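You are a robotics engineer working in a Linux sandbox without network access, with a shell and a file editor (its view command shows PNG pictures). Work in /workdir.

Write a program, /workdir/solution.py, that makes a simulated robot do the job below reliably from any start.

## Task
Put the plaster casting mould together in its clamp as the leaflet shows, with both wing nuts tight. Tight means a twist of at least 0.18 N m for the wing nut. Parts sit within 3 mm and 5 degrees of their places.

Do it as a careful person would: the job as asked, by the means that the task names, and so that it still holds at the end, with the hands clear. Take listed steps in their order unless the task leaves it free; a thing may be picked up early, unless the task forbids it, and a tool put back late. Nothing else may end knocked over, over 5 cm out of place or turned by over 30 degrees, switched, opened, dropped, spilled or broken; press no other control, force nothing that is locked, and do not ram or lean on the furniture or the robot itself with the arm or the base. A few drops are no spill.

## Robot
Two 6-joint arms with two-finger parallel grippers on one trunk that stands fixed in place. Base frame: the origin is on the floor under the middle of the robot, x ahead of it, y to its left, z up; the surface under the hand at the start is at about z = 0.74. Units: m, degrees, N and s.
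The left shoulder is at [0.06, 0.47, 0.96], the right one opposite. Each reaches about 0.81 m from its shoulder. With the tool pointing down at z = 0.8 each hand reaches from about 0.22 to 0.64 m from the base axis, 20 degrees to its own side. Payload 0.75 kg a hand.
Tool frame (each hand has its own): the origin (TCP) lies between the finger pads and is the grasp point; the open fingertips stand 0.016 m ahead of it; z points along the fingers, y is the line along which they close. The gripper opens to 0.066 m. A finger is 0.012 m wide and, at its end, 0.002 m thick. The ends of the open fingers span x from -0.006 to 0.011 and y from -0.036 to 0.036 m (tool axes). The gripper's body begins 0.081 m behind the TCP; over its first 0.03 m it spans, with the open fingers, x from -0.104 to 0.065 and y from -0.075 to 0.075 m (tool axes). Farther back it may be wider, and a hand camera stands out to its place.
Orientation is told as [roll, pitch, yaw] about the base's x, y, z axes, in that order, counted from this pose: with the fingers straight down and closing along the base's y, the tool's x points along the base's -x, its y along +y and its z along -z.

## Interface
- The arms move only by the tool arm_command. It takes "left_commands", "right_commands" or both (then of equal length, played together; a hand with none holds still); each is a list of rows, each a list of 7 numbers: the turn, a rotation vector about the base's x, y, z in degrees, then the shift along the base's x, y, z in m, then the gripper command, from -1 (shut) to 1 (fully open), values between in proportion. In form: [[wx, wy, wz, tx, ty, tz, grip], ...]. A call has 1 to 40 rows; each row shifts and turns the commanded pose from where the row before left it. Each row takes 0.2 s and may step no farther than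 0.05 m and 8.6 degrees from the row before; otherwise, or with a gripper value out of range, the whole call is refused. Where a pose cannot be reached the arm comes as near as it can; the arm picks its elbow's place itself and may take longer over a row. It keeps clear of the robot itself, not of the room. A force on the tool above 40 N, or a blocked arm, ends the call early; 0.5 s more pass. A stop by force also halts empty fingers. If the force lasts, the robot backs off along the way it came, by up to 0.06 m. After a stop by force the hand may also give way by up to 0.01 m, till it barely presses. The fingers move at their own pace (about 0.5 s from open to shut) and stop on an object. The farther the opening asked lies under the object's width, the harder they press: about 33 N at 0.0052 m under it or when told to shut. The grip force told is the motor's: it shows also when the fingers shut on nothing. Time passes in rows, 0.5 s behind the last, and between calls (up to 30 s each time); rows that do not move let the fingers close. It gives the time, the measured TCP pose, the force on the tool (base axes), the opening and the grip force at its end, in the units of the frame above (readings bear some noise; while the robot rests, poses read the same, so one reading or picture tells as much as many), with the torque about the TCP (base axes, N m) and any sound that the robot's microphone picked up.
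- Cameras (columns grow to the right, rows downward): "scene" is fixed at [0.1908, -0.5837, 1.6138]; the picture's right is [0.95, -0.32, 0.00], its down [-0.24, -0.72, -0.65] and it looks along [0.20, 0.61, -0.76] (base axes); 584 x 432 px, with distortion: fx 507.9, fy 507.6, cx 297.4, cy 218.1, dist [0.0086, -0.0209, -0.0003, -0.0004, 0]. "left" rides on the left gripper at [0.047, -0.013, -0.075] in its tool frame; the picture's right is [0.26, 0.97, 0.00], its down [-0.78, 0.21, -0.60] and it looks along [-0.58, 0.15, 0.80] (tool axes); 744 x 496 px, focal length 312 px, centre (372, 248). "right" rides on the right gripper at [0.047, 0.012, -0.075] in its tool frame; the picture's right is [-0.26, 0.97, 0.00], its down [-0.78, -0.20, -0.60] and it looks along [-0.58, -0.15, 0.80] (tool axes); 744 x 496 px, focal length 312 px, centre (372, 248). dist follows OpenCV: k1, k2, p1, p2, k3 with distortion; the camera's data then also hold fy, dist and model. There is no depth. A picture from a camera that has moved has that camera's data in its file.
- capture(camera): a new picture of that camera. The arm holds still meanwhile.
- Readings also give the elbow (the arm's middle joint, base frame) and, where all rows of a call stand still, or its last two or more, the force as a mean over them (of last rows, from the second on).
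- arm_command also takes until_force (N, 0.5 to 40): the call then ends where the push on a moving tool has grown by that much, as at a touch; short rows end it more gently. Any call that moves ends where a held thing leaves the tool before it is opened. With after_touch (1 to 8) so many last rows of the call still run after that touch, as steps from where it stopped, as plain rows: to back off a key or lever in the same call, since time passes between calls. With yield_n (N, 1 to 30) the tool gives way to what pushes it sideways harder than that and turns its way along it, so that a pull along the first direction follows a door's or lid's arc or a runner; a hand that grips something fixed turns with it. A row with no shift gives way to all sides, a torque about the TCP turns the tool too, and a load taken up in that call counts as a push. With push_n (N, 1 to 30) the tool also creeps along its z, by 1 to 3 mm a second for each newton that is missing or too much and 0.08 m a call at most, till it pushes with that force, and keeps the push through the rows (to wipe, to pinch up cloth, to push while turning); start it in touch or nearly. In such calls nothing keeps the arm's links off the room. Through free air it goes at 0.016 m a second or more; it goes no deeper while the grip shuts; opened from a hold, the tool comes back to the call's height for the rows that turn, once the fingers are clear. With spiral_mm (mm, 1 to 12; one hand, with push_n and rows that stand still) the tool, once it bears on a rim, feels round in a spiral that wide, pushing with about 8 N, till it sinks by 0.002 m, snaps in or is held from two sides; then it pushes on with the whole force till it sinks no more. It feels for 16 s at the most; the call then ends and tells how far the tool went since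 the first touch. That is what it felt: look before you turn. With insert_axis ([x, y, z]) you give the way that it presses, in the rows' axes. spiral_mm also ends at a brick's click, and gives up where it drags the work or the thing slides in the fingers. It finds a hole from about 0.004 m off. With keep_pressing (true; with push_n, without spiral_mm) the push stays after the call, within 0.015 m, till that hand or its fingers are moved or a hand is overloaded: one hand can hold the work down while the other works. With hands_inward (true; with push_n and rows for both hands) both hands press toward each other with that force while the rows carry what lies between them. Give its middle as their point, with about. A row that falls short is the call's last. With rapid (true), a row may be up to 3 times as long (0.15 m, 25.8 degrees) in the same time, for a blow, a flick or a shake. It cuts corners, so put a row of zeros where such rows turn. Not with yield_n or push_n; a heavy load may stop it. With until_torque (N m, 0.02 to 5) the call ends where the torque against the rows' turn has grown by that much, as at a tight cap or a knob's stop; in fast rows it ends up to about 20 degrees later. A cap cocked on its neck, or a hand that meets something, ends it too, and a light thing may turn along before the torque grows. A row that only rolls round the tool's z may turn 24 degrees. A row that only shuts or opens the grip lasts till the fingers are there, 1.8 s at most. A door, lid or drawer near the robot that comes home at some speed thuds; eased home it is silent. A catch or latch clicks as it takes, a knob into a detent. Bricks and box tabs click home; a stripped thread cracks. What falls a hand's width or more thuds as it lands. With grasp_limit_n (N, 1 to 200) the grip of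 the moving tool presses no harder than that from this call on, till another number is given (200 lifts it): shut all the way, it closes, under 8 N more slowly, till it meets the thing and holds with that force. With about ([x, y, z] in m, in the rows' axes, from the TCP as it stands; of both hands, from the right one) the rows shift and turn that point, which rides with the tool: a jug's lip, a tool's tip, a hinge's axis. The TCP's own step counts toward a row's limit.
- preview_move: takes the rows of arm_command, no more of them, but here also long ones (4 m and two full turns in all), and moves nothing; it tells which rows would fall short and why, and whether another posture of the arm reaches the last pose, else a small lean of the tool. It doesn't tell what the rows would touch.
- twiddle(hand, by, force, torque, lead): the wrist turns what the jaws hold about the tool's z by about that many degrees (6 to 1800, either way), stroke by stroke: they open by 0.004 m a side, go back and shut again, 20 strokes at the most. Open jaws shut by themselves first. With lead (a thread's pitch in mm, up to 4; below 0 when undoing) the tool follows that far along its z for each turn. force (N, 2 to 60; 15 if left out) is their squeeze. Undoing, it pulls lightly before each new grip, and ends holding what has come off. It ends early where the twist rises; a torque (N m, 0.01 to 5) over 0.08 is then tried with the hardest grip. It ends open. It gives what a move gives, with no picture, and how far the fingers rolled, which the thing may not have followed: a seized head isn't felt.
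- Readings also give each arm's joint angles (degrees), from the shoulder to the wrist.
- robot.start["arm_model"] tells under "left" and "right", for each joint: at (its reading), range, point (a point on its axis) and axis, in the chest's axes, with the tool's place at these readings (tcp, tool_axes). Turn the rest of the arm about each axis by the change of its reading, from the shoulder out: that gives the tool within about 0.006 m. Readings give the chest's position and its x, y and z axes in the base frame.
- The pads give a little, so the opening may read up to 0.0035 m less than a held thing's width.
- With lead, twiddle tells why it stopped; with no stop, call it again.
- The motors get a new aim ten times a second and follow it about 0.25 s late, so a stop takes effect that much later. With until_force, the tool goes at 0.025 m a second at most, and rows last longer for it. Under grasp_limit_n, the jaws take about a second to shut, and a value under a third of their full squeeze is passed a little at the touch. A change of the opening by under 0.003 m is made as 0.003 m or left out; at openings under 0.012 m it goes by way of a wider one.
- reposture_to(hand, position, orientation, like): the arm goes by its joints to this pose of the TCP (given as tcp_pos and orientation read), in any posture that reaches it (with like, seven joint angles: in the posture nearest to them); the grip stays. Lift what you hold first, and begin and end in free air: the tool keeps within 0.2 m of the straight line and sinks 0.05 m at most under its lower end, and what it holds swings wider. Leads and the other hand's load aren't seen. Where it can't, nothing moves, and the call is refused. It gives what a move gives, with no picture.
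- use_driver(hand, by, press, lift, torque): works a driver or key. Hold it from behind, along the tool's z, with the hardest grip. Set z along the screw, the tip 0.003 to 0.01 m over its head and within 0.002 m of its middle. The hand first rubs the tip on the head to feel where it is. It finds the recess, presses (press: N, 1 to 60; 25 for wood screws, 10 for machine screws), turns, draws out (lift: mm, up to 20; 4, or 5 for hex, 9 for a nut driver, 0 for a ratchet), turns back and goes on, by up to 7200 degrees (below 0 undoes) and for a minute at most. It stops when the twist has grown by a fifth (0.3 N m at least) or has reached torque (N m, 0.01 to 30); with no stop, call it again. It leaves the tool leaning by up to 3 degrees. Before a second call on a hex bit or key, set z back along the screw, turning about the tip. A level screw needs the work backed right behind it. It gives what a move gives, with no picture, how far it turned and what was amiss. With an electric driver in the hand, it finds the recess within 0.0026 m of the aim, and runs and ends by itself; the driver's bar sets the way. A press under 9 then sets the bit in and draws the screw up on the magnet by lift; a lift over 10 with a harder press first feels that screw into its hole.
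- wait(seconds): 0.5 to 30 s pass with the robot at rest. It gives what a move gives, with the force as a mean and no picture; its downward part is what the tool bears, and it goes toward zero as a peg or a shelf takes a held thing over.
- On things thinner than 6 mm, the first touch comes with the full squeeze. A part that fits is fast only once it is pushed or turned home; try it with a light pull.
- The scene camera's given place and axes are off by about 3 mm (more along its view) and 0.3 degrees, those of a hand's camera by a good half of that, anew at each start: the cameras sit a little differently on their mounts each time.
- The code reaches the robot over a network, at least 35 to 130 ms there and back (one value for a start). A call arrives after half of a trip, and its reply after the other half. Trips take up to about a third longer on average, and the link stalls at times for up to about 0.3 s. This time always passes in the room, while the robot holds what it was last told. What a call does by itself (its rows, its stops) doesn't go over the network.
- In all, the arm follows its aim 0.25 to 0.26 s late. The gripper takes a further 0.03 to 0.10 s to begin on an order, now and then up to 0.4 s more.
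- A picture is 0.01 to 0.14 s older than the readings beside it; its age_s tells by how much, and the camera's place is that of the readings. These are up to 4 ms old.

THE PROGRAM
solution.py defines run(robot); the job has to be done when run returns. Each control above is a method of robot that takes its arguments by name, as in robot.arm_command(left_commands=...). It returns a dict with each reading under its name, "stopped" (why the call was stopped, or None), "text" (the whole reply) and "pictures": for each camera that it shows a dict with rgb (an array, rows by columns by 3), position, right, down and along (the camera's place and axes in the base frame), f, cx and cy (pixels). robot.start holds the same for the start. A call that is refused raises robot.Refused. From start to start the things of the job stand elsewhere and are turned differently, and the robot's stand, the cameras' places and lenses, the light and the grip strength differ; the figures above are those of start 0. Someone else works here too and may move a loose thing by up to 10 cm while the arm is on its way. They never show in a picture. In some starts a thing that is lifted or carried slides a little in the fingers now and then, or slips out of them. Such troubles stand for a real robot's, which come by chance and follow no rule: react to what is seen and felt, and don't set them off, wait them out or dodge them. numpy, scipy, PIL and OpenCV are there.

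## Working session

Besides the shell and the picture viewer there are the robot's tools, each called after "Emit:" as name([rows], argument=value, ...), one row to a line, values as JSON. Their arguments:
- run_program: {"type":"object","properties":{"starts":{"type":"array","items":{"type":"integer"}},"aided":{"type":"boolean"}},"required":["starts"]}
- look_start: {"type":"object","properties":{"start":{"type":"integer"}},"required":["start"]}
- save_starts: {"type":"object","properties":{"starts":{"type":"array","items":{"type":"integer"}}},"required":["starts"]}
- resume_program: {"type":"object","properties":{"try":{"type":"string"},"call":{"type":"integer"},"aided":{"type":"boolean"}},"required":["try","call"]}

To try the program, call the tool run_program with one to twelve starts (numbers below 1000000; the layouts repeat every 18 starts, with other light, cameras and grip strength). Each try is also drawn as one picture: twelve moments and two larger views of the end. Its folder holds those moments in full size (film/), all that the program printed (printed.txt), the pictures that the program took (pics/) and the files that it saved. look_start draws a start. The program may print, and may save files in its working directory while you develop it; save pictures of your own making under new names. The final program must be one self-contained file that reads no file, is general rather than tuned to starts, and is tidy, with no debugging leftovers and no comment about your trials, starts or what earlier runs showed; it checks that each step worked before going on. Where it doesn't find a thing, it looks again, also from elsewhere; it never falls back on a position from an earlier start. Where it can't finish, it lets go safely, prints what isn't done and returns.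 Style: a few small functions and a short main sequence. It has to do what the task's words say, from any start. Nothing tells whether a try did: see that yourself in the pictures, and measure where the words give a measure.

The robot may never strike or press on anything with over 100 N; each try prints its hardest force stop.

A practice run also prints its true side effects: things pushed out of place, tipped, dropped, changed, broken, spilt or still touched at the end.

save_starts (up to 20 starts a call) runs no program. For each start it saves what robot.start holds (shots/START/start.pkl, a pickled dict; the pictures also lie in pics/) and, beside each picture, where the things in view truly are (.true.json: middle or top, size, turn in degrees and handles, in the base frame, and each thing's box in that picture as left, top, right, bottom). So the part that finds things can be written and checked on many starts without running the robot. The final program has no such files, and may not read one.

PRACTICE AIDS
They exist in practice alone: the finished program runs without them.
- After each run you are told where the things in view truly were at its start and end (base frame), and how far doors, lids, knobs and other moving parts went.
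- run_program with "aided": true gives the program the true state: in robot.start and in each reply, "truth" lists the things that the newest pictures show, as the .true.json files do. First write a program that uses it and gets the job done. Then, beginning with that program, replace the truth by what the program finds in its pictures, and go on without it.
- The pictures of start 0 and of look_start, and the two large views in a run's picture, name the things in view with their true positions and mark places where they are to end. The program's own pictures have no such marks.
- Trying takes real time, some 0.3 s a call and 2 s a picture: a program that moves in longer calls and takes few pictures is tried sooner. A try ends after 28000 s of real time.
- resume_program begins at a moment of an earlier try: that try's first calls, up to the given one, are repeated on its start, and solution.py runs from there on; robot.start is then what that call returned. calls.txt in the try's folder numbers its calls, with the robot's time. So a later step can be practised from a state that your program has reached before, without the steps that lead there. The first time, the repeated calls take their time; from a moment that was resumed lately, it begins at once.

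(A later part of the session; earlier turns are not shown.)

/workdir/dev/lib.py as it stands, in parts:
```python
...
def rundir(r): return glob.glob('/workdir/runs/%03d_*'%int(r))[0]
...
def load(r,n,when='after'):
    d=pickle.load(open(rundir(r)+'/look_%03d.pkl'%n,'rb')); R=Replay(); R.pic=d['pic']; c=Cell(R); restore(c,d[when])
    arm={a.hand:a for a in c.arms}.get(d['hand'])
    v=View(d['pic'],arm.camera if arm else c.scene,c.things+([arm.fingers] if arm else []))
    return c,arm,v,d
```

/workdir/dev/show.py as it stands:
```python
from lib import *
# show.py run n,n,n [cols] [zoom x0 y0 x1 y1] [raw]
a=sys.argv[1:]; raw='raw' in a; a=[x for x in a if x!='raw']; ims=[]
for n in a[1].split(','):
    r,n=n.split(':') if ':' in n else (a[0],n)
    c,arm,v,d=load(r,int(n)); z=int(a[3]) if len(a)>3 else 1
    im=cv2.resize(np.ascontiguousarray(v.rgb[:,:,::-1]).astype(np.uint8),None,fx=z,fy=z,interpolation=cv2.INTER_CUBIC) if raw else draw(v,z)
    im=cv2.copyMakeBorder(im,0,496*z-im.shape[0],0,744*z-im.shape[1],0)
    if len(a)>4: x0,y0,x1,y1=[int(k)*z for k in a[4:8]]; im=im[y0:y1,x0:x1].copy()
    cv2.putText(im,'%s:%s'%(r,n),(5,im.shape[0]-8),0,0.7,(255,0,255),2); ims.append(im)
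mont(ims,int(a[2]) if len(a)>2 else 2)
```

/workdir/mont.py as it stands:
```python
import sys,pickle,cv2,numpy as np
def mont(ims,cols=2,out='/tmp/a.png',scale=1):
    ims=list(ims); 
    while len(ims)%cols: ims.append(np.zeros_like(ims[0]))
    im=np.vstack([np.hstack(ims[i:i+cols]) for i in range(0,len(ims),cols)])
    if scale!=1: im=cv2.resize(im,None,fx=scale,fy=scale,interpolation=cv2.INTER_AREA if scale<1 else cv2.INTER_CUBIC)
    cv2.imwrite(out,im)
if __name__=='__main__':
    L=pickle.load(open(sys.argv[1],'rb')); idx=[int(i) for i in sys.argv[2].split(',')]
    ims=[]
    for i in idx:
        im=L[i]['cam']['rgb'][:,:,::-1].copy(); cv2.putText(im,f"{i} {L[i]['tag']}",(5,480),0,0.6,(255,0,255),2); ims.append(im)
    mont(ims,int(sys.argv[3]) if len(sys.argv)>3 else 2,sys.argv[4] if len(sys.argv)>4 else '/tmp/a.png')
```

View /workdir/runs/016_start0/film.png

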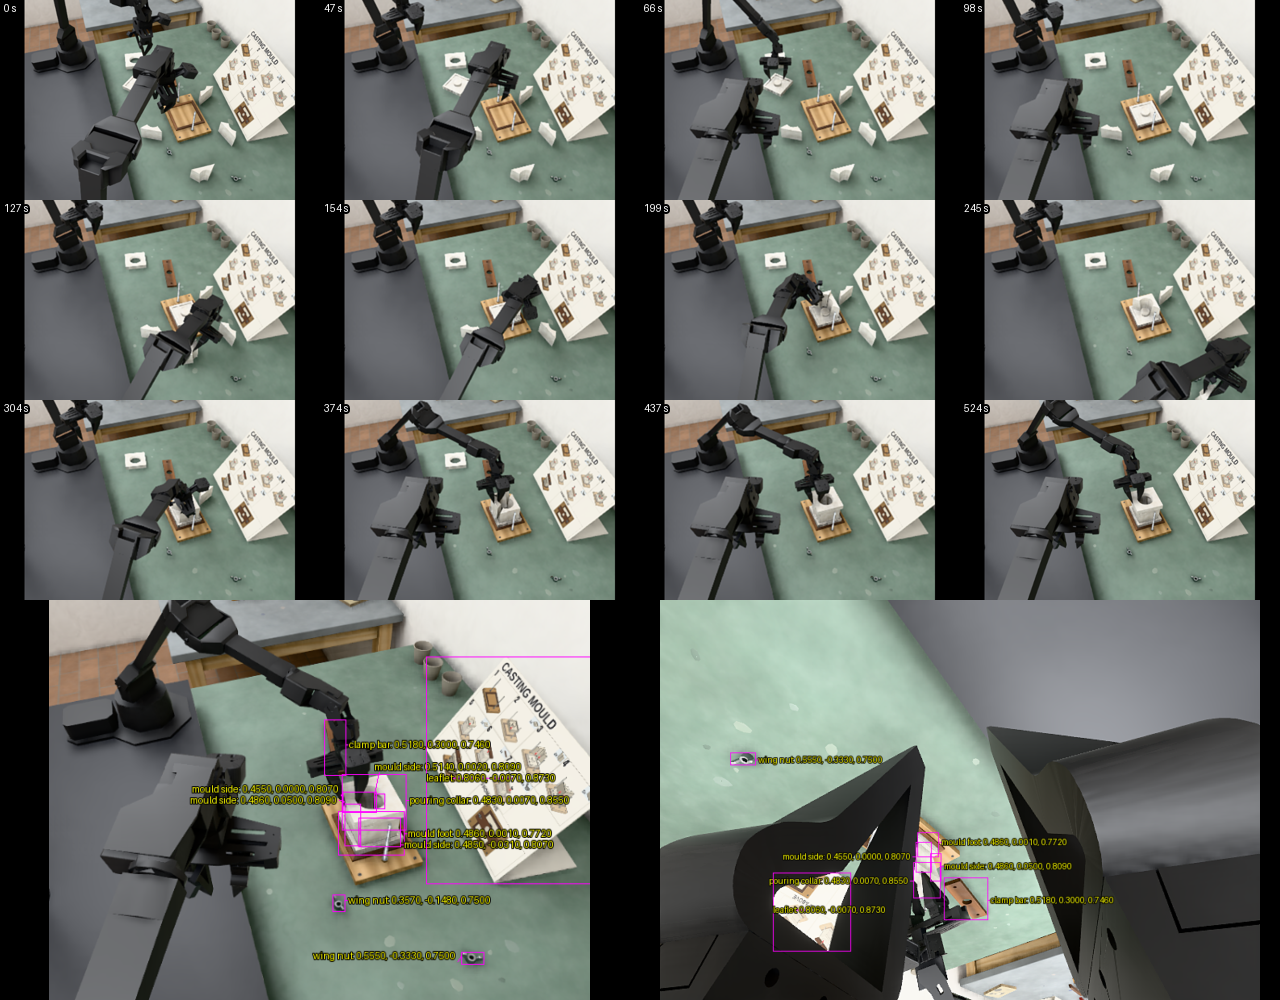

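```bash
cd /workdir/dev; python show.py 16 13,21,33,49,62,76 2 1; cp /tmp/a.png /tmp/b.png;  python show.py 16 80,81,82,91,95,112 2 1; cat > tr.py <<'E'
from lib import *
r=sys.argv[1]; last={}
for n in range(int(sys.argv[2]),int(sys.argv[3])+1):
    d=pickle.load(open(rundir(r)+'/look_%03d.pkl'%n,'rb')); tr=d['truth']; out=[]
    for k,x in enumerate(tr):
        p=np.array(x['centre'])*1000-[0,0,740]
        if p[2]>25 and abs(p[2]-35)>0.1 : out.append('%s %d %d %d y%d t%d'%(x['name'].split()[-1][:2],*p.round(),x['yaw'],x.get('tilt',0)))
    if out!=last: print(n,' | '.join(out))
    last=out
E
python tr.py 16 4 112
```

```text
4 fo 486 0 32 y-180 t0 | si 563 22 108 y87 t9 | le 806 -7 133 y-97 t0
5 fo 486 0 32 y-180 t0 | si 522 -2 78 y91 t3 | le 806 -7 133 y-97 t0
6 fo 486 0 32 y-180 t0 | si 524 -2 73 y90 t4 | le 806 -7 133 y-97 t0
7 fo 485 -1 32 y-180 t0 | si 516 -2 70 y92 t2 | le 806 -7 133 y-97 t0
8 fo 484 -1 32 y-180 t0 | si 515 -3 81 y92 t2 | le 806 -7 133 y-97 t0
9 fo 484 -1 32 y-180 t0 | si 526 -1 78 y91 t3 | le 806 -7 133 y-97 t0
10 fo 484 -1 32 y-180 t0 | si 523 0 74 y90 t2 | le 806 -7 133 y-97 t0
11 fo 484 0 32 y-180 t0 | si 514 -1 67 y90 t1 | le 806 -7 133 y-97 t0
12 fo 485 0 32 y-180 t0 | si 516 1 67 y90 t0 | le 806 -7 133 y-97 t0
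13 fo 485 0 32 y-180 t0 | si 515 1 67 y90 t0 | le 806 -7 133 y-97 t0
14 fo 485 0 32 y-180 t0 | si 515 1 67 y90 t0
16 fo 485 0 32 y-180 t0 | si 515 1 67 y90 t0 | si 318 -48 57 y-38 t1
17 fo 485 0 32 y-180 t0 | si 515 1 67 y90 t0 | si 483 41 94 y179 t1 | le 806 -7 133 y-97 t0
18 fo 485 0 32 y-180 t0 | si 516 0 67 y90 t1 | si 487 31 79 y180 t0 | le 806 -7 133 y-97 t0
19 fo 485 0 32 y180 t0 | si 516 0 67 y89 t0 | si 485 30 67 y-180 t0 | le 806 -7 133 y-97 t0
20 fo 485 0 32 y180 t0 | si 516 0 67 y89 t0 | si 486 30 67 y-180 t0 | le 806 -7 133 y-97 t0
21 fo 486 0 32 y180 t0 | si 516 0 67 y89 t0 | si 486 30 67 y-180 t0 | le 806 -7 133 y-97 t0
24 fo 486 0 32 y180 t0 | si 516 0 67 y89 t0 | si 486 30 67 y-180 t0 | si 622 -158 53 y-82 t3 | le 806 -7 133 y-97 t0
25 fo 486 0 32 y180 t0 | si 516 0 67 y89 t0 | si 486 30 67 y-180 t0 | si 541 -401 59 y31 t1
26 fo 486 0 32 y180 t0 | si 516 0 67 y89 t0 | si 486 30 67 y-180 t0 | si 543 -401 42 y30 t1
27 fo 486 0 32 y180 t0 | si 516 0 67 y89 t0 | si 486 30 67 y-180 t0 | le 806 -7 133 y-97 t0
28 fo 486 0 32 y180 t0 | si 516 0 67 y89 t0 | si 486 30 67 y-180 t0
30 fo 486 0 32 y180 t0 | si 516 0 67 y89 t0 | si 486 30 67 y-180 t0 | si 540 -401 57 y30 t0
31 fo 486 0 32 y180 t0 | si 516 0 67 y89 t0 | si 486 30 67 y-180 t0 | si 486 -38 93 y0 t0 | le 806 -7 133 y-97 t0
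32 fo 486 0 32 y180 t0 | si 516 0 67 y89 t0 | si 486 30 67 y-180 t0 | si 485 -37 77 y0 t0 | le 806 -7 133 y-97 t0
33 fo 485 0 32 y180 t0 | si 516 0 67 y89 t0 | si 486 30 67 y-180 t0 | si 485 -30 70 y0 t1 | le 806 -7 133 y-97 t0
34 fo 485 0 32 y180 t0 | si 516 0 67 y90 t0 | si 486 30 67 y-180 t0 | si 485 -29 67 y0 t0 | le 806 -7 133 y-97 t0
35 fo 485 1 32 y180 t0 | si 516 0 67 y90 t0 | si 486 30 67 y-180 t0 | si 485 -29 67 y0 t0 | le 806 -7 133 y-97 t0
36 fo 485 0 32 y180 t0 | si 515 -1 67 y90 t0 | si 485 29 67 y180 t0 | si 483 -32 71 y0 t1 | le 806 -7 133 y-97 t0
37 fo 485 0 32 y180 t0 | si 515 -1 67 y90 t0 | si 485 29 67 y180 t0 | si 484 -35 78 y0 t0 | le 806 -7 133 y-97 t0
38 fo 485 0 32 y180 t0 | si 516 -1 67 y90 t1 | si 485 29 67 y180 t0 | si 488 -34 73 y0 t1 | le 806 -7 133 y-97 t0
39 fo 485 0 32 y180 t0 | si 516 0 67 y90 t1 | si 485 29 67 y-180 t0 | si 489 -34 73 y0 t1 | le 806 -7 133 y-97 t0
40 fo 485 0 32 y180 t0 | si 515 0 67 y90 t0 | si 485 29 67 y-180 t0 | si 481 -32 73 y0 t2 | le 806 -7 133 y-97 t0
41 fo 485 0 32 y180 t0 | si 516 0 67 y90 t0 | si 485 29 67 y-180 t0 | si 485 -37 79 y1 t2 | le 806 -7 133 y-97 t0
42 fo 485 0 32 y180 t0 | si 516 1 67 y90 t0 | si 485 30 67 y-180 t0 | si 485 -29 68 y0 t1 | le 806 -7 133 y-97 t0
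43 fo 485 1 32 y-180 t0 | si 516 2 67 y90 t0 | si 485 31 67 y-180 t0 | si 486 -28 67 y0 t0 | le 806 -7 133 y-97 t0
44 fo 485 1 32 y180 t0 | si 516 1 67 y90 t0 | si 485 31 67 y-180 t0 | si 485 -31 73 y0 t1 | le 806 -7 133 y-97 t0
45 fo 485 1 32 y180 t0 | si 516 1 67 y90 t0 | si 485 31 67 y-180 t0 | si 485 -35 82 y0 t0 | le 806 -7 133 y-97 t0
46 fo 485 1 32 y180 t0 | si 516 1 67 y90 t0 | si 485 31 67 y-180 t0 | si 488 -35 73 y1 t1 | le 806 -7 133 y-97 t0
47 fo 485 1 32 y180 t0 | si 516 2 67 y90 t0 | si 485 31 67 y-180 t0 | si 485 -29 68 y0 t1 | le 806 -7 133 y-97 t0
48 fo 485 1 32 y180 t0 | si 516 2 67 y90 t0 | si 485 31 67 y-180 t0 | si 486 -29 67 y0 t0 | le 806 -7 133 y-97 t0
49 fo 485 1 32 y180 t0 | si 516 2 67 y90 t0 | si 485 31 67 y-180 t0 | si 486 -28 67 y0 t0 | le 806 -7 133 y-97 t0
50 fo 485 1 32 y180 t0 | si 516 2 67 y90 t0 | si 485 31 67 y-180 t0 | si 486 -28 67 y0 t0
51 fo 485 1 32 y180 t0 | si 516 2 67 y90 t0 | si 485 31 67 y-180 t0 | si 486 -28 67 y0 t0 | le 806 -7 133 y-97 t0
53 fo 485 1 32 y180 t0 | si 516 2 67 y90 t0 | si 485 31 67 y-180 t0 | si 615 73 49 y26 t20 | si 486 -28 67 y0 t0 | le 806 -7 133 y-97 t0
54 fo 485 1 32 y180 t0 | si 516 2 67 y90 t0 | si 485 31 67 y-180 t0 | si 319 -54 63 y-91 t1 | si 486 -28 67 y0 t0
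55 fo 485 1 32 y180 t0 | si 516 2 67 y90 t0 | si 485 31 67 y-180 t0 | si 320 -51 41 y-91 t1 | si 486 -28 67 y0 t0
56 fo 485 1 32 y180 t0 | si 516 2 67 y90 t0 | si 485 31 67 y-180 t0 | si 486 -28 67 y0 t0
59 fo 485 1 32 y180 t0 | si 516 2 67 y90 t0 | si 485 31 67 y-180 t0 | si 321 -51 52 y-90 t1 | si 486 -28 67 y0 t0
60 fo 485 1 32 y180 t0 | si 516 2 67 y90 t0 | si 485 31 67 y-180 t0 | si 445 3 95 y-89 t0 | si 486 -28 67 y0 t0 | le 806 -7 133 y-97 t0
61 fo 485 1 32 y180 t0 | si 516 2 67 y90 t0 | si 485 31 67 y-180 t0 | si 446 0 78 y-89 t1 | si 486 -28 67 y0 t0 | le 806 -7 133 y-97 t0
62 fo 485 1 32 y180 t0 | si 516 2 67 y90 t0 | si 486 35 68 y180 t5 | si 453 5 74 y-93 t4 | si 486 -28 67 y0 t0 | le 806 -7 133 y-97 t0
63 fo 485 1 32 y180 t0 | si 517 1 67 y90 t0 | si 486 35 68 y180 t6 | si 453 4 73 y-94 t4 | si 486 -28 67 y0 t0 | le 806 -7 133 y-97 t0
64 fo 486 1 32 y180 t0 | si 517 1 67 y90 t0 | si 486 36 68 y180 t7 | si 452 7 80 y-94 t5 | si 486 -28 67 y0 t0 | le 806 -7 133 y-97 t0
65 fo 486 1 32 y180 t0 | si 517 0 67 y90 t0 | si 485 48 69 y-180 t29 | si 449 11 83 y-93 t5 | si 485 -29 67 y0 t0 | le 806 -7 133 y-97 t0
66 fo 486 1 32 y180 t0 | si 517 0 67 y90 t0 | si 485 50 69 y-180 t33 | si 453 3 72 y-94 t5 | si 485 -29 67 y0 t0 | le 806 -7 133 y-97 t0
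67 fo 486 1 32 y180 t0 | si 517 0 67 y90 t0 | si 486 48 69 y180 t29 | si 455 2 71 y-93 t5 | si 485 -29 67 y0 t0 | le 806 -7 133 y-97 t0
68 fo 486 1 32 y180 t0 | si 517 0 67 y90 t0 | si 485 50 69 y-180 t32 | si 453 6 76 y-94 t6 | si 485 -29 67 y0 t0 | le 806 -7 133 y-97 t0
69 fo 486 1 32 y180 t0 | si 517 0 67 y90 t0 | si 485 51 69 y-180 t33 | si 448 8 84 y-93 t6 | si 485 -29 67 y0 t0 | le 806 -7 133 y-97 t0
70 fo 486 1 32 y180 t0 | si 517 0 67 y90 t0 | si 485 51 69 y-180 t33 | si 453 4 73 y-94 t6 | si 485 -29 67 y0 t0 | le 806 -7 133 y-97 t0
71 fo 486 1 32 y180 t0 | si 517 0 67 y90 t0 | si 486 49 69 y-180 t31 | si 454 4 72 y-94 t6 | si 485 -29 67 y0 t0 | le 806 -7 133 y-97 t0
72 fo 486 1 32 y180 t0 | si 517 0 67 y90 t0 | si 485 50 69 y-180 t33 | si 455 8 81 y-94 t7 | si 485 -29 67 y0 t0 | le 806 -7 133 y-97 t0
73 fo 486 1 32 y180 t0 | si 517 0 67 y90 t0 | si 485 51 69 y-180 t33 | si 447 6 85 y-94 t7 | si 485 -29 67 y0 t0 | le 806 -7 133 y-97 t0
74 fo 486 1 32 y180 t0 | si 517 0 67 y90 t0 | si 485 50 69 y-180 t33 | si 453 3 72 y-94 t4 | si 485 -29 67 y0 t0 | le 806 -7 133 y-97 t0
75 fo 486 1 32 y180 t0 | si 517 0 67 y90 t0 | si 486 47 69 y-180 t27 | si 455 1 70 y-93 t4 | si 486 -30 67 y-1 t0 | le 806 -7 133 y-97 t0
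76 fo 486 1 32 y180 t0 | si 517 0 67 y90 t0 | si 486 47 69 y-180 t27 | si 455 0 67 y-90 t0 | si 486 -30 67 y0 t0 | le 806 -7 133 y-97 t0
77 fo 486 1 32 y180 t0 | si 517 0 67 y90 t0 | si 486 47 69 y-180 t27 | si 455 0 67 y-90 t0 | si 486 -30 67 y0 t0
79 fo 486 1 32 y180 t0 | si 517 0 67 y90 t0 | si 486 47 69 y-180 t27 | si 455 0 67 y-90 t0 | si 486 -30 67 y0 t0 | co 369 450 32 y81 t2
80 fo 486 1 32 y180 t0 | si 517 0 67 y90 t0 | si 486 47 69 y-180 t27 | si 455 0 67 y-90 t0 | si 486 -30 67 y0 t0 | co 480 1 122 y-91 t2 | le 806 -7 133 y-97 t0
81 fo 486 1 32 y180 t0 | si 517 0 67 y90 t0 | si 486 47 69 y-180 t27 | si 455 0 67 y-90 t0 | si 486 -30 67 y0 t0 | co 482 0 115 y-90 t1 | le 806 -7 133 y-97 t0
82 fo 486 1 32 y-180 t0 | si 517 0 67 y90 t0 | si 486 51 69 y-180 t33 | si 455 0 67 y-90 t0 | si 486 -30 67 y0 t0 | co 485 3 109 y-90 t2 | le 806 -7 133 y-97 t0
83 fo 486 1 32 y-180 t0 | si 517 0 67 y90 t0 | si 486 51 69 y-180 t33 | si 455 0 67 y-90 t0 | si 486 -30 67 y0 t0 | co 485 2 109 y-90 t2 | le 806 -7 133 y-97 t0
84 fo 486 1 32 y-180 t0 | si 515 1 68 y89 t2 | si 486 50 69 y-180 t33 | si 455 0 67 y-90 t0 | si 486 -30 67 y0 t0 | co 483 5 113 y-90 t2 | le 806 -7 133 y-97 t0
85 fo 486 1 32 y-180 t0 | si 516 1 67 y90 t1 | si 486 51 69 y-180 t33 | si 455 0 67 y-90 t0 | si 486 -30 67 y0 t0 | co 486 4 112 y-90 t3 | le 806 -7 133 y-97 t0
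86 fo 486 1 32 y-180 t0 | si 516 1 67 y90 t1 | si 486 50 69 y-180 t32 | si 455 0 67 y-90 t0 | si 486 -30 67 y0 t0 | co 486 1 109 y-90 t2 | le 806 -7 133 y-97 t0
87 fo 486 1 32 y-180 t0 | si 516 0 67 y90 t0 | si 486 50 69 y-180 t33 | si 455 0 67 y-90 t1 | si 486 -30 67 y0 t0 | co 486 1 109 y-90 t2 | le 806 -7 133 y-97 t0
88 fo 486 1 32 y-180 t0 | si 516 1 67 y89 t1 | si 486 51 69 y-180 t33 | si 455 0 67 y-90 t0 | si 486 -30 67 y0 t0 | co 485 3 114 y-91 t2 | le 806 -7 133 y-97 t0
89 fo 486 1 32 y-180 t0 | si 516 1 67 y89 t1 | si 486 51 69 y-180 t33 | si 455 0 67 y-90 t0 | si 486 -30 67 y0 t0 | co 486 2 116 y-90 t3 | le 806 -7 133 y-97 t0
90 fo 486 1 32 y-180 t0 | si 517 0 67 y90 t1 | si 486 51 69 y-180 t33 | si 455 0 67 y-90 t1 | si 486 -30 67 y0 t0 | co 487 -1 108 y-90 t1 | le 806 -7 133 y-97 t0
91 fo 486 1 32 y-180 t0 | si 516 0 67 y90 t0 | si 486 51 69 y-180 t33 | si 455 0 67 y-90 t0 | si 486 -30 67 y0 t0 | co 486 -1 107 y-90 t0 | le 806 -7 133 y-97 t0
92 fo 486 1 32 y180 t0 | si 515 1 68 y89 t2 | si 486 51 69 y-180 t33 | si 454 1 68 y-90 t2 | si 485 -29 68 y0 t1 | co 484 2 110 y-91 t1 | le 806 -7 133 y-97 t0
93 fo 486 1 32 y180 t0 | si 516 1 67 y89 t1 | si 486 51 69 y-180 t33 | si 455 0 67 y-90 t0 | si 485 -30 67 y0 t0 | co 484 5 118 y-90 t1 | le 806 -7 133 y-97 t0
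94 fo 486 1 32 y180 t0 | si 516 0 67 y89 t0 | si 486 51 69 y-180 t33 | si 455 0 67 y-90 t0 | si 485 -30 67 y0 t0 | co 486 1 112 y-90 t1 | le 806 -7 133 y-97 t0
95 fo 486 1 32 y180 t0 | si 516 0 67 y89 t0 | si 486 51 69 y-180 t33 | si 455 0 67 y-90 t0 | si 485 -30 67 y0 t0 | co 486 1 108 y-91 t1 | le 806 -7 133 y-97 t0
96 fo 486 1 32 y180 t0 | si 516 0 67 y89 t0 | si 486 51 69 y-180 t33 | si 455 0 67 y-90 t0 | si 485 -30 67 y0 t0 | co 485 1 107 y-91 t0 | le 806 -7 133 y-97 t0
97 fo 486 1 32 y180 t0 | si 515 1 68 y89 t3 | si 486 51 69 y180 t33 | si 453 2 70 y-90 t4 | si 484 -29 68 y-1 t3 | co 483 4 111 y-91 t1 | le 806 -7 133 y-97 t0
98 fo 486 1 32 y180 t0 | si 515 1 68 y90 t3 | si 486 51 69 y-180 t33 | si 455 0 67 y-90 t0 | si 485 -30 67 y0 t0 | co 485 5 119 y-90 t1 | le 806 -7 133 y-97 t0
99 fo 486 1 32 y180 t0 | si 515 1 68 y90 t3 | si 486 51 69 y-180 t33 | si 455 0 67 y-90 t0 | si 485 -31 67 y0 t1 | co 485 3 111 y-91 t3 | le 806 -7 133 y-97 t0
100 fo 486 1 32 y180 t0 | si 515 1 68 y90 t3 | si 486 51 69 y-180 t33 | si 455 0 67 y-90 t0 | si 485 -30 67 y0 t0 | co 485 3 111 y-91 t3 | le 806 -7 133 y-97 t0
101 fo 486 1 32 y180 t0 | si 515 1 68 y89 t4 | si 486 51 69 y180 t33 | si 455 0 67 y-90 t0 | si 485 -30 67 y0 t0 | co 483 5 112 y-92 t2 | le 806 -7 133 y-97 t0
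102 fo 486 1 32 y180 t0 | si 516 3 71 y90 t6 | si 486 51 69 y-180 t33 | si 455 0 67 y-90 t0 | si 485 -30 67 y0 t0 | co 486 9 117 y-91 t2 | le 806 -7 133 y-97 t0
103 fo 486 1 32 y180 t0 | si 515 3 70 y90 t6 | si 486 50 69 y180 t32 | si 455 0 67 y-90 t0 | si 485 -30 67 y0 t0 | co 485 8 114 y-91 t1 | le 806 -7 133 y-97 t0
104 fo 486 1 32 y180 t0 | si 514 2 69 y90 t6 | si 486 50 69 y180 t32 | si 455 0 67 y-90 t0 | si 485 -30 67 y0 t0 | co 485 7 114 y-91 t0 | le 806 -7 133 y-97 t0
105 fo 486 1 32 y180 t0 | si 514 3 69 y90 t7 | si 486 50 69 y180 t32 | si 455 0 67 y-90 t0 | si 485 -30 67 y0 t0 | co 484 8 117 y-91 t1 | le 806 -7 133 y-97 t0
106 fo 486 1 32 y180 t0 | si 514 3 70 y90 t7 | si 486 50 69 y180 t32 | si 455 0 67 y-90 t0 | si 485 -30 67 y0 t0 | co 486 8 118 y-91 t1 | le 806 -7 133 y-97 t0
107 fo 486 1 32 y180 t0 | si 514 1 68 y90 t3 | si 486 50 69 y180 t33 | si 455 0 67 y-90 t0 | si 485 -31 67 y0 t1 | co 488 7 115 y-91 t1 | le 806 -7 133 y-97 t0
108 fo 486 1 32 y180 t0 | si 514 1 68 y90 t4 | si 486 50 69 y180 t33 | si 455 0 67 y-90 t0 | si 485 -31 67 y0 t1 | co 488 8 115 y-91 t1 | le 806 -7 133 y-97 t0
109 fo 486 1 32 y180 t0 | si 514 1 68 y90 t4 | si 486 50 69 y180 t33 | si 455 0 67 y-90 t0 | si 485 -31 67 y0 t2 | co 484 11 116 y-91 t1 | le 806 -7 133 y-97 t0
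110 fo 486 1 32 y180 t0 | si 514 1 68 y90 t4 | si 486 50 69 y180 t32 | si 455 0 67 y-90 t0 | si 485 -31 67 y0 t1 | co 486 10 119 y-91 t1 | le 806 -7 133 y-97 t0
111 fo 486 1 32 y180 t0 | si 515 1 68 y90 t3 | si 486 51 69 y180 t33 | si 455 0 67 y-90 t0 | si 485 -31 67 y0 t1 | co 486 5 112 y-91 t2 | le 806 -7 133 y-97 t0
112 fo 486 1 32 y180 t0 | si 515 1 68 y90 t3 | si 486 51 69 y180 t33 | si 455 0 67 y-90 t0 | si 485 -30 67 y0 t1 | co 485 4 111 y-91 t3 | le 806 -7 133 y-97 t0
```

View /tmp/b.png

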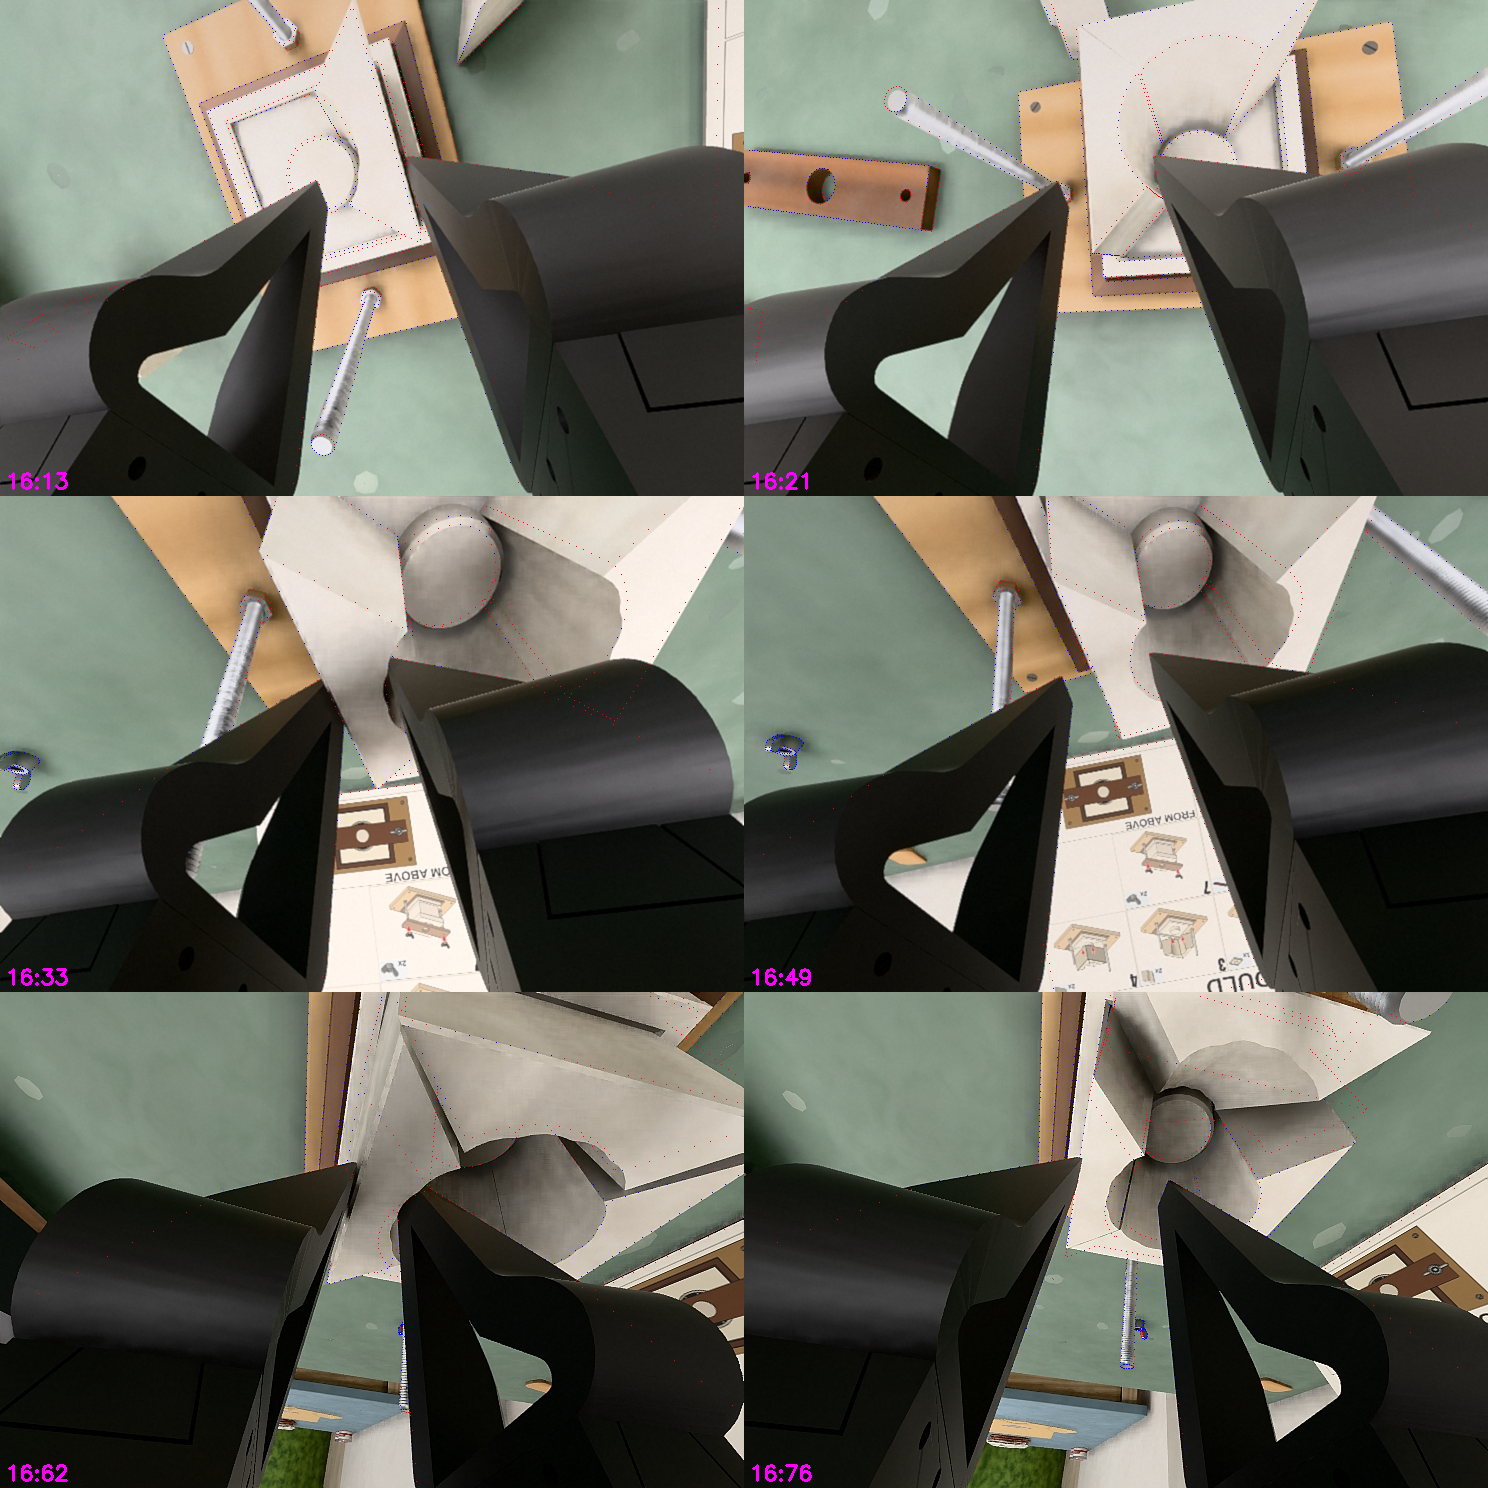

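View /tmp/a.png

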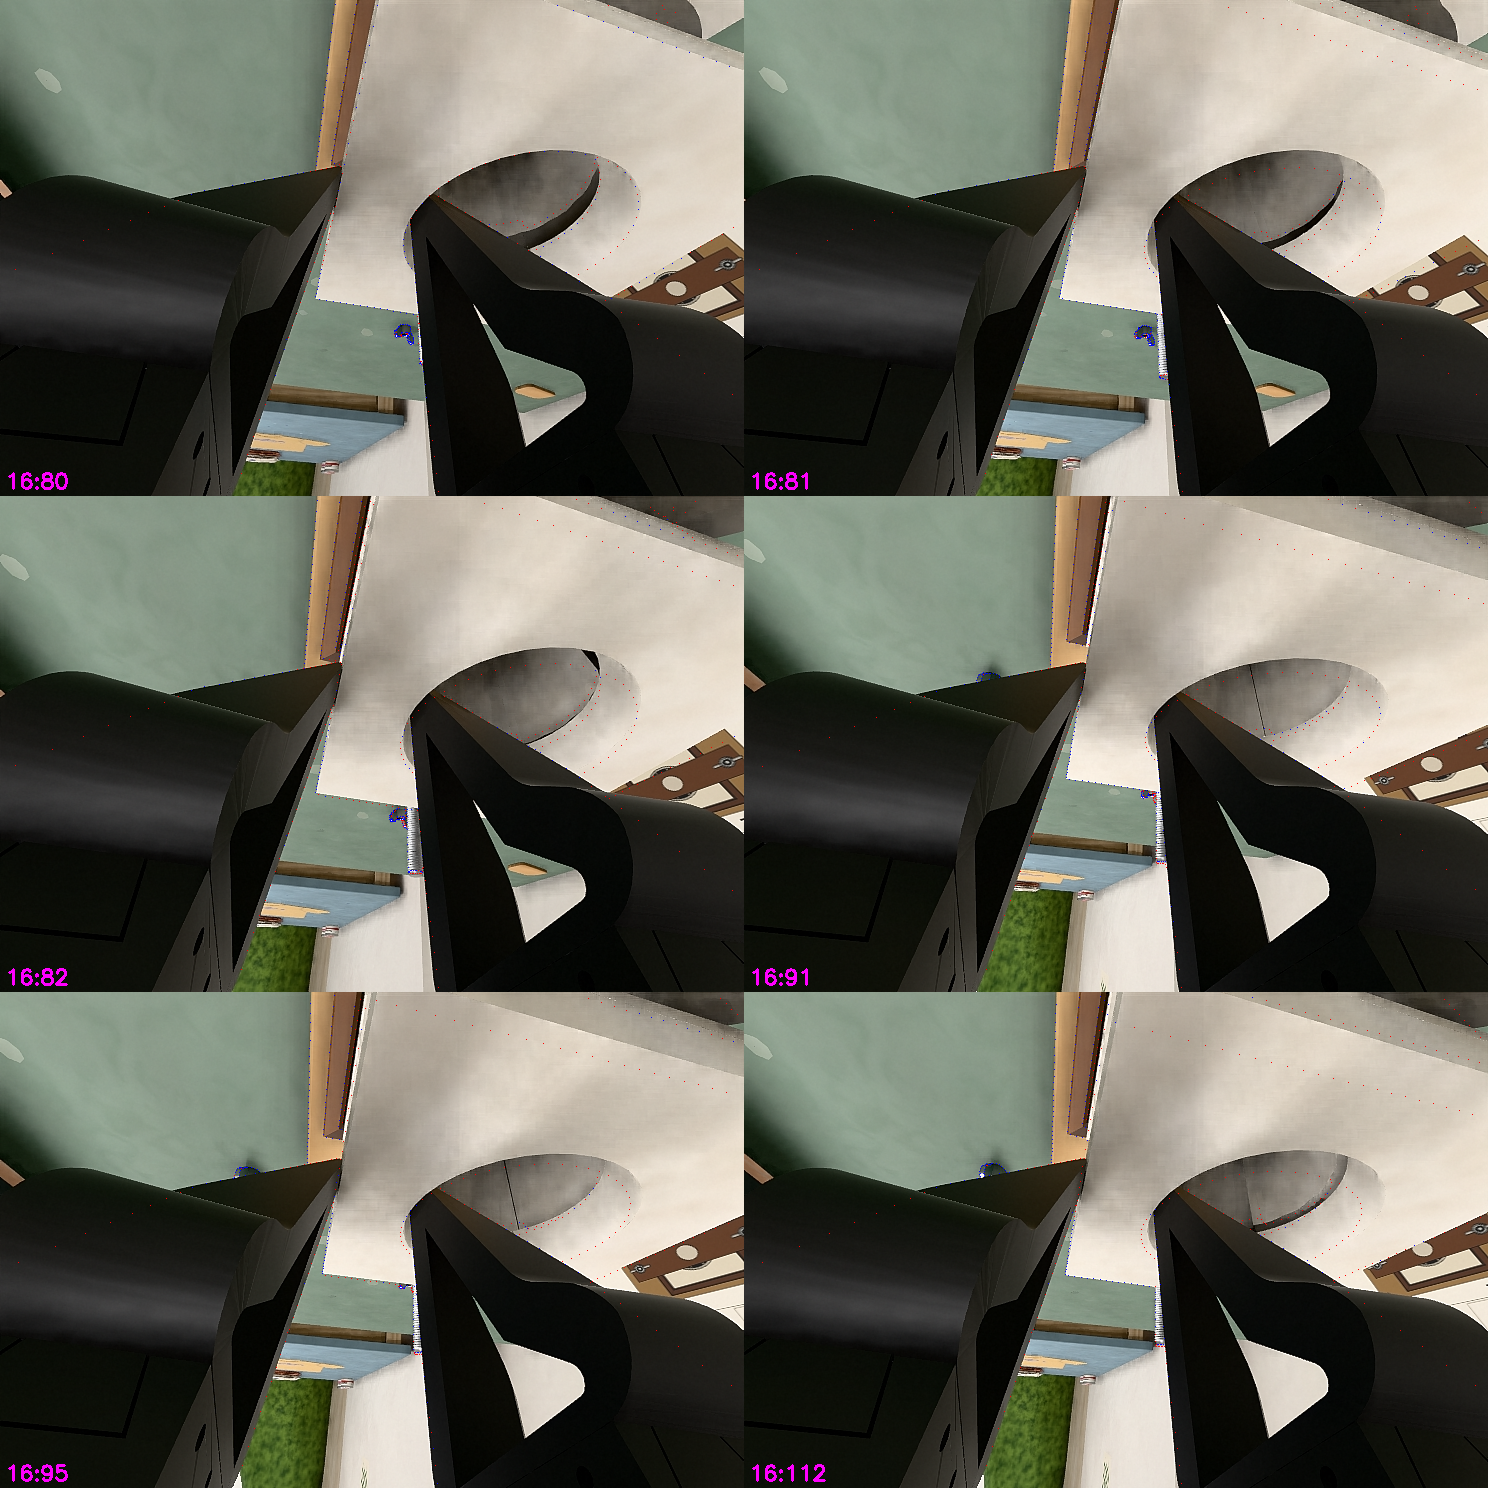

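```bash
cd /workdir/dev; python show.py 16 30,33,59,79 2 2 200 0 744 330 raw; python - <<'E'
import pickle
for r,n in ((16,49),(16,91)):
    d=pickle.load(open('/workdir/runs/%03d_start0/look_%03d.pkl'%(r,n),'rb'))
    for x in d['truth']: print(x)
E
```

```text
{'name': 'mould foot', 'centre': [0.485, 0.001, 0.772], 'size': [0.112, 0.112, 0.029], 'yaw': 180.0, 'tilt': 0, 'foot_top_z': [0.758, 0.787]}
{'name': 'mould side', 'centre': [0.516, 0.002, 0.807], 'size': [0.09, 0.029, 0.07], 'yaw': 90.0, 'tilt': 0, 'foot_top_z': [0.772, 0.842]}
{'name': 'mould side', 'centre': [0.485, 0.031, 0.807], 'size': [0.09, 0.029, 0.07], 'yaw': -180.0, 'tilt': 0, 'foot_top_z': [0.772, 0.842]}
{'name': 'mould side', 'centre': [0.613, 0.074, 0.775], 'size': [0.09, 0.029, 0.07], 'yaw': 25.0, 'tilt': 0, 'foot_top_z': [0.74, 0.81]}
{'name': 'mould side', 'centre': [0.486, -0.028, 0.807], 'size': [0.09, 0.029, 0.07], 'yaw': 0.0, 'tilt': 0, 'foot_top_z': [0.772, 0.842]}
{'name': 'pouring collar', 'centre': [0.369, 0.452, 0.751], 'size': [0.112, 0.112, 0.022], 'yaw': 80.0, 'tilt': 0, 'foot_top_z': [0.74, 0.762]}
{'name': 'clamp bar', 'centre': [0.518, 0.3, 0.746], 'size': [0.206, 0.05, 0.012], 'yaw': 78.0, 'tilt': 0, 'foot_top_z': [0.74, 0.752]}
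{'name': 'wing nut', 'centre': [0.555, -0.333, 0.75], 'size': [0.04, 0.019, 0.021], 'yaw': -33.0, 'tilt': 0, 'foot_top_z': [0.74, 0.761]}
{'name': 'wing nut', 'centre': [0.357, -0.148, 0.75], 'size': [0.04, 0.019, 0.021], 'yaw': 101.0, 'tilt': 0, 'foot_top_z': [0.74, 0.761]}
{'name': 'leaflet', 'centre': [0.806, -0.007, 0.873], 'size': [0.42, 0.193, 0.265], 'yaw': -97.0, 'tilt': 0, 'foot_top_z': [0.74, 1.005]}
{'name': 'mould foot', 'centre': [0.486, 0.001, 0.772], 'size': [0.112, 0.112, 0.029], 'yaw': -180.0, 'tilt': 0, 'foot_top_z': [0.758, 0.787]}
{'name': 'mould side', 'centre': [0.516, 0.0, 0.807], 'size': [0.09, 0.029, 0.07], 'yaw': 90.0, 'tilt': 0, 'foot_top_z': [0.772, 0.842]}
{'name': 'mould side', 'centre': [0.486, 0.051, 0.809], 'size': [0.09, 0.029, 0.07], 'yaw': -180.0, 'tilt': 33, 'foot_top_z': [0.772, 0.847]}
{'name': 'mould side', 'centre': [0.455, 0.0, 0.807], 'size': [0.09, 0.029, 0.07], 'yaw': -90.0, 'tilt': 0, 'foot_top_z': [0.772, 0.842]}
{'name': 'mould side', 'centre': [0.486, -0.03, 0.807], 'size': [0.09, 0.029, 0.07], 'yaw': 0.0, 'tilt': 0, 'foot_top_z': [0.772, 0.842]}
{'name': 'pouring collar', 'centre': [0.486, -0.001, 0.847], 'size': [0.112, 0.112, 0.022], 'yaw': -90.0, 'tilt': 0, 'foot_top_z': [0.836, 0.858]}
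{'name': 'clamp bar', 'centre': [0.518, 0.3, 0.746], 'size': [0.206, 0.05, 0.012], 'yaw': 78.0, 'tilt': 0, 'foot_top_z': [0.74, 0.752]}
{'name': 'wing nut', 'centre': [0.555, -0.333, 0.75], 'size': [0.04, 0.019, 0.021], 'yaw': -33.0, 'tilt': 0, 'foot_top_z': [0.74, 0.761]}
{'name': 'wing nut', 'centre': [0.357, -0.148, 0.75], 'size': [0.04, 0.019, 0.021], 'yaw': 101.0, 'tilt': 0, 'foot_top_z': [0.74, 0.761]}
{'name': 'leaflet', 'centre': [0.806, -0.007, 0.873], 'size': [0.42, 0.193, 0.265], 'yaw': -97.0, 'tilt': 0, 'foot_top_z': [0.74, 1.005]}
```

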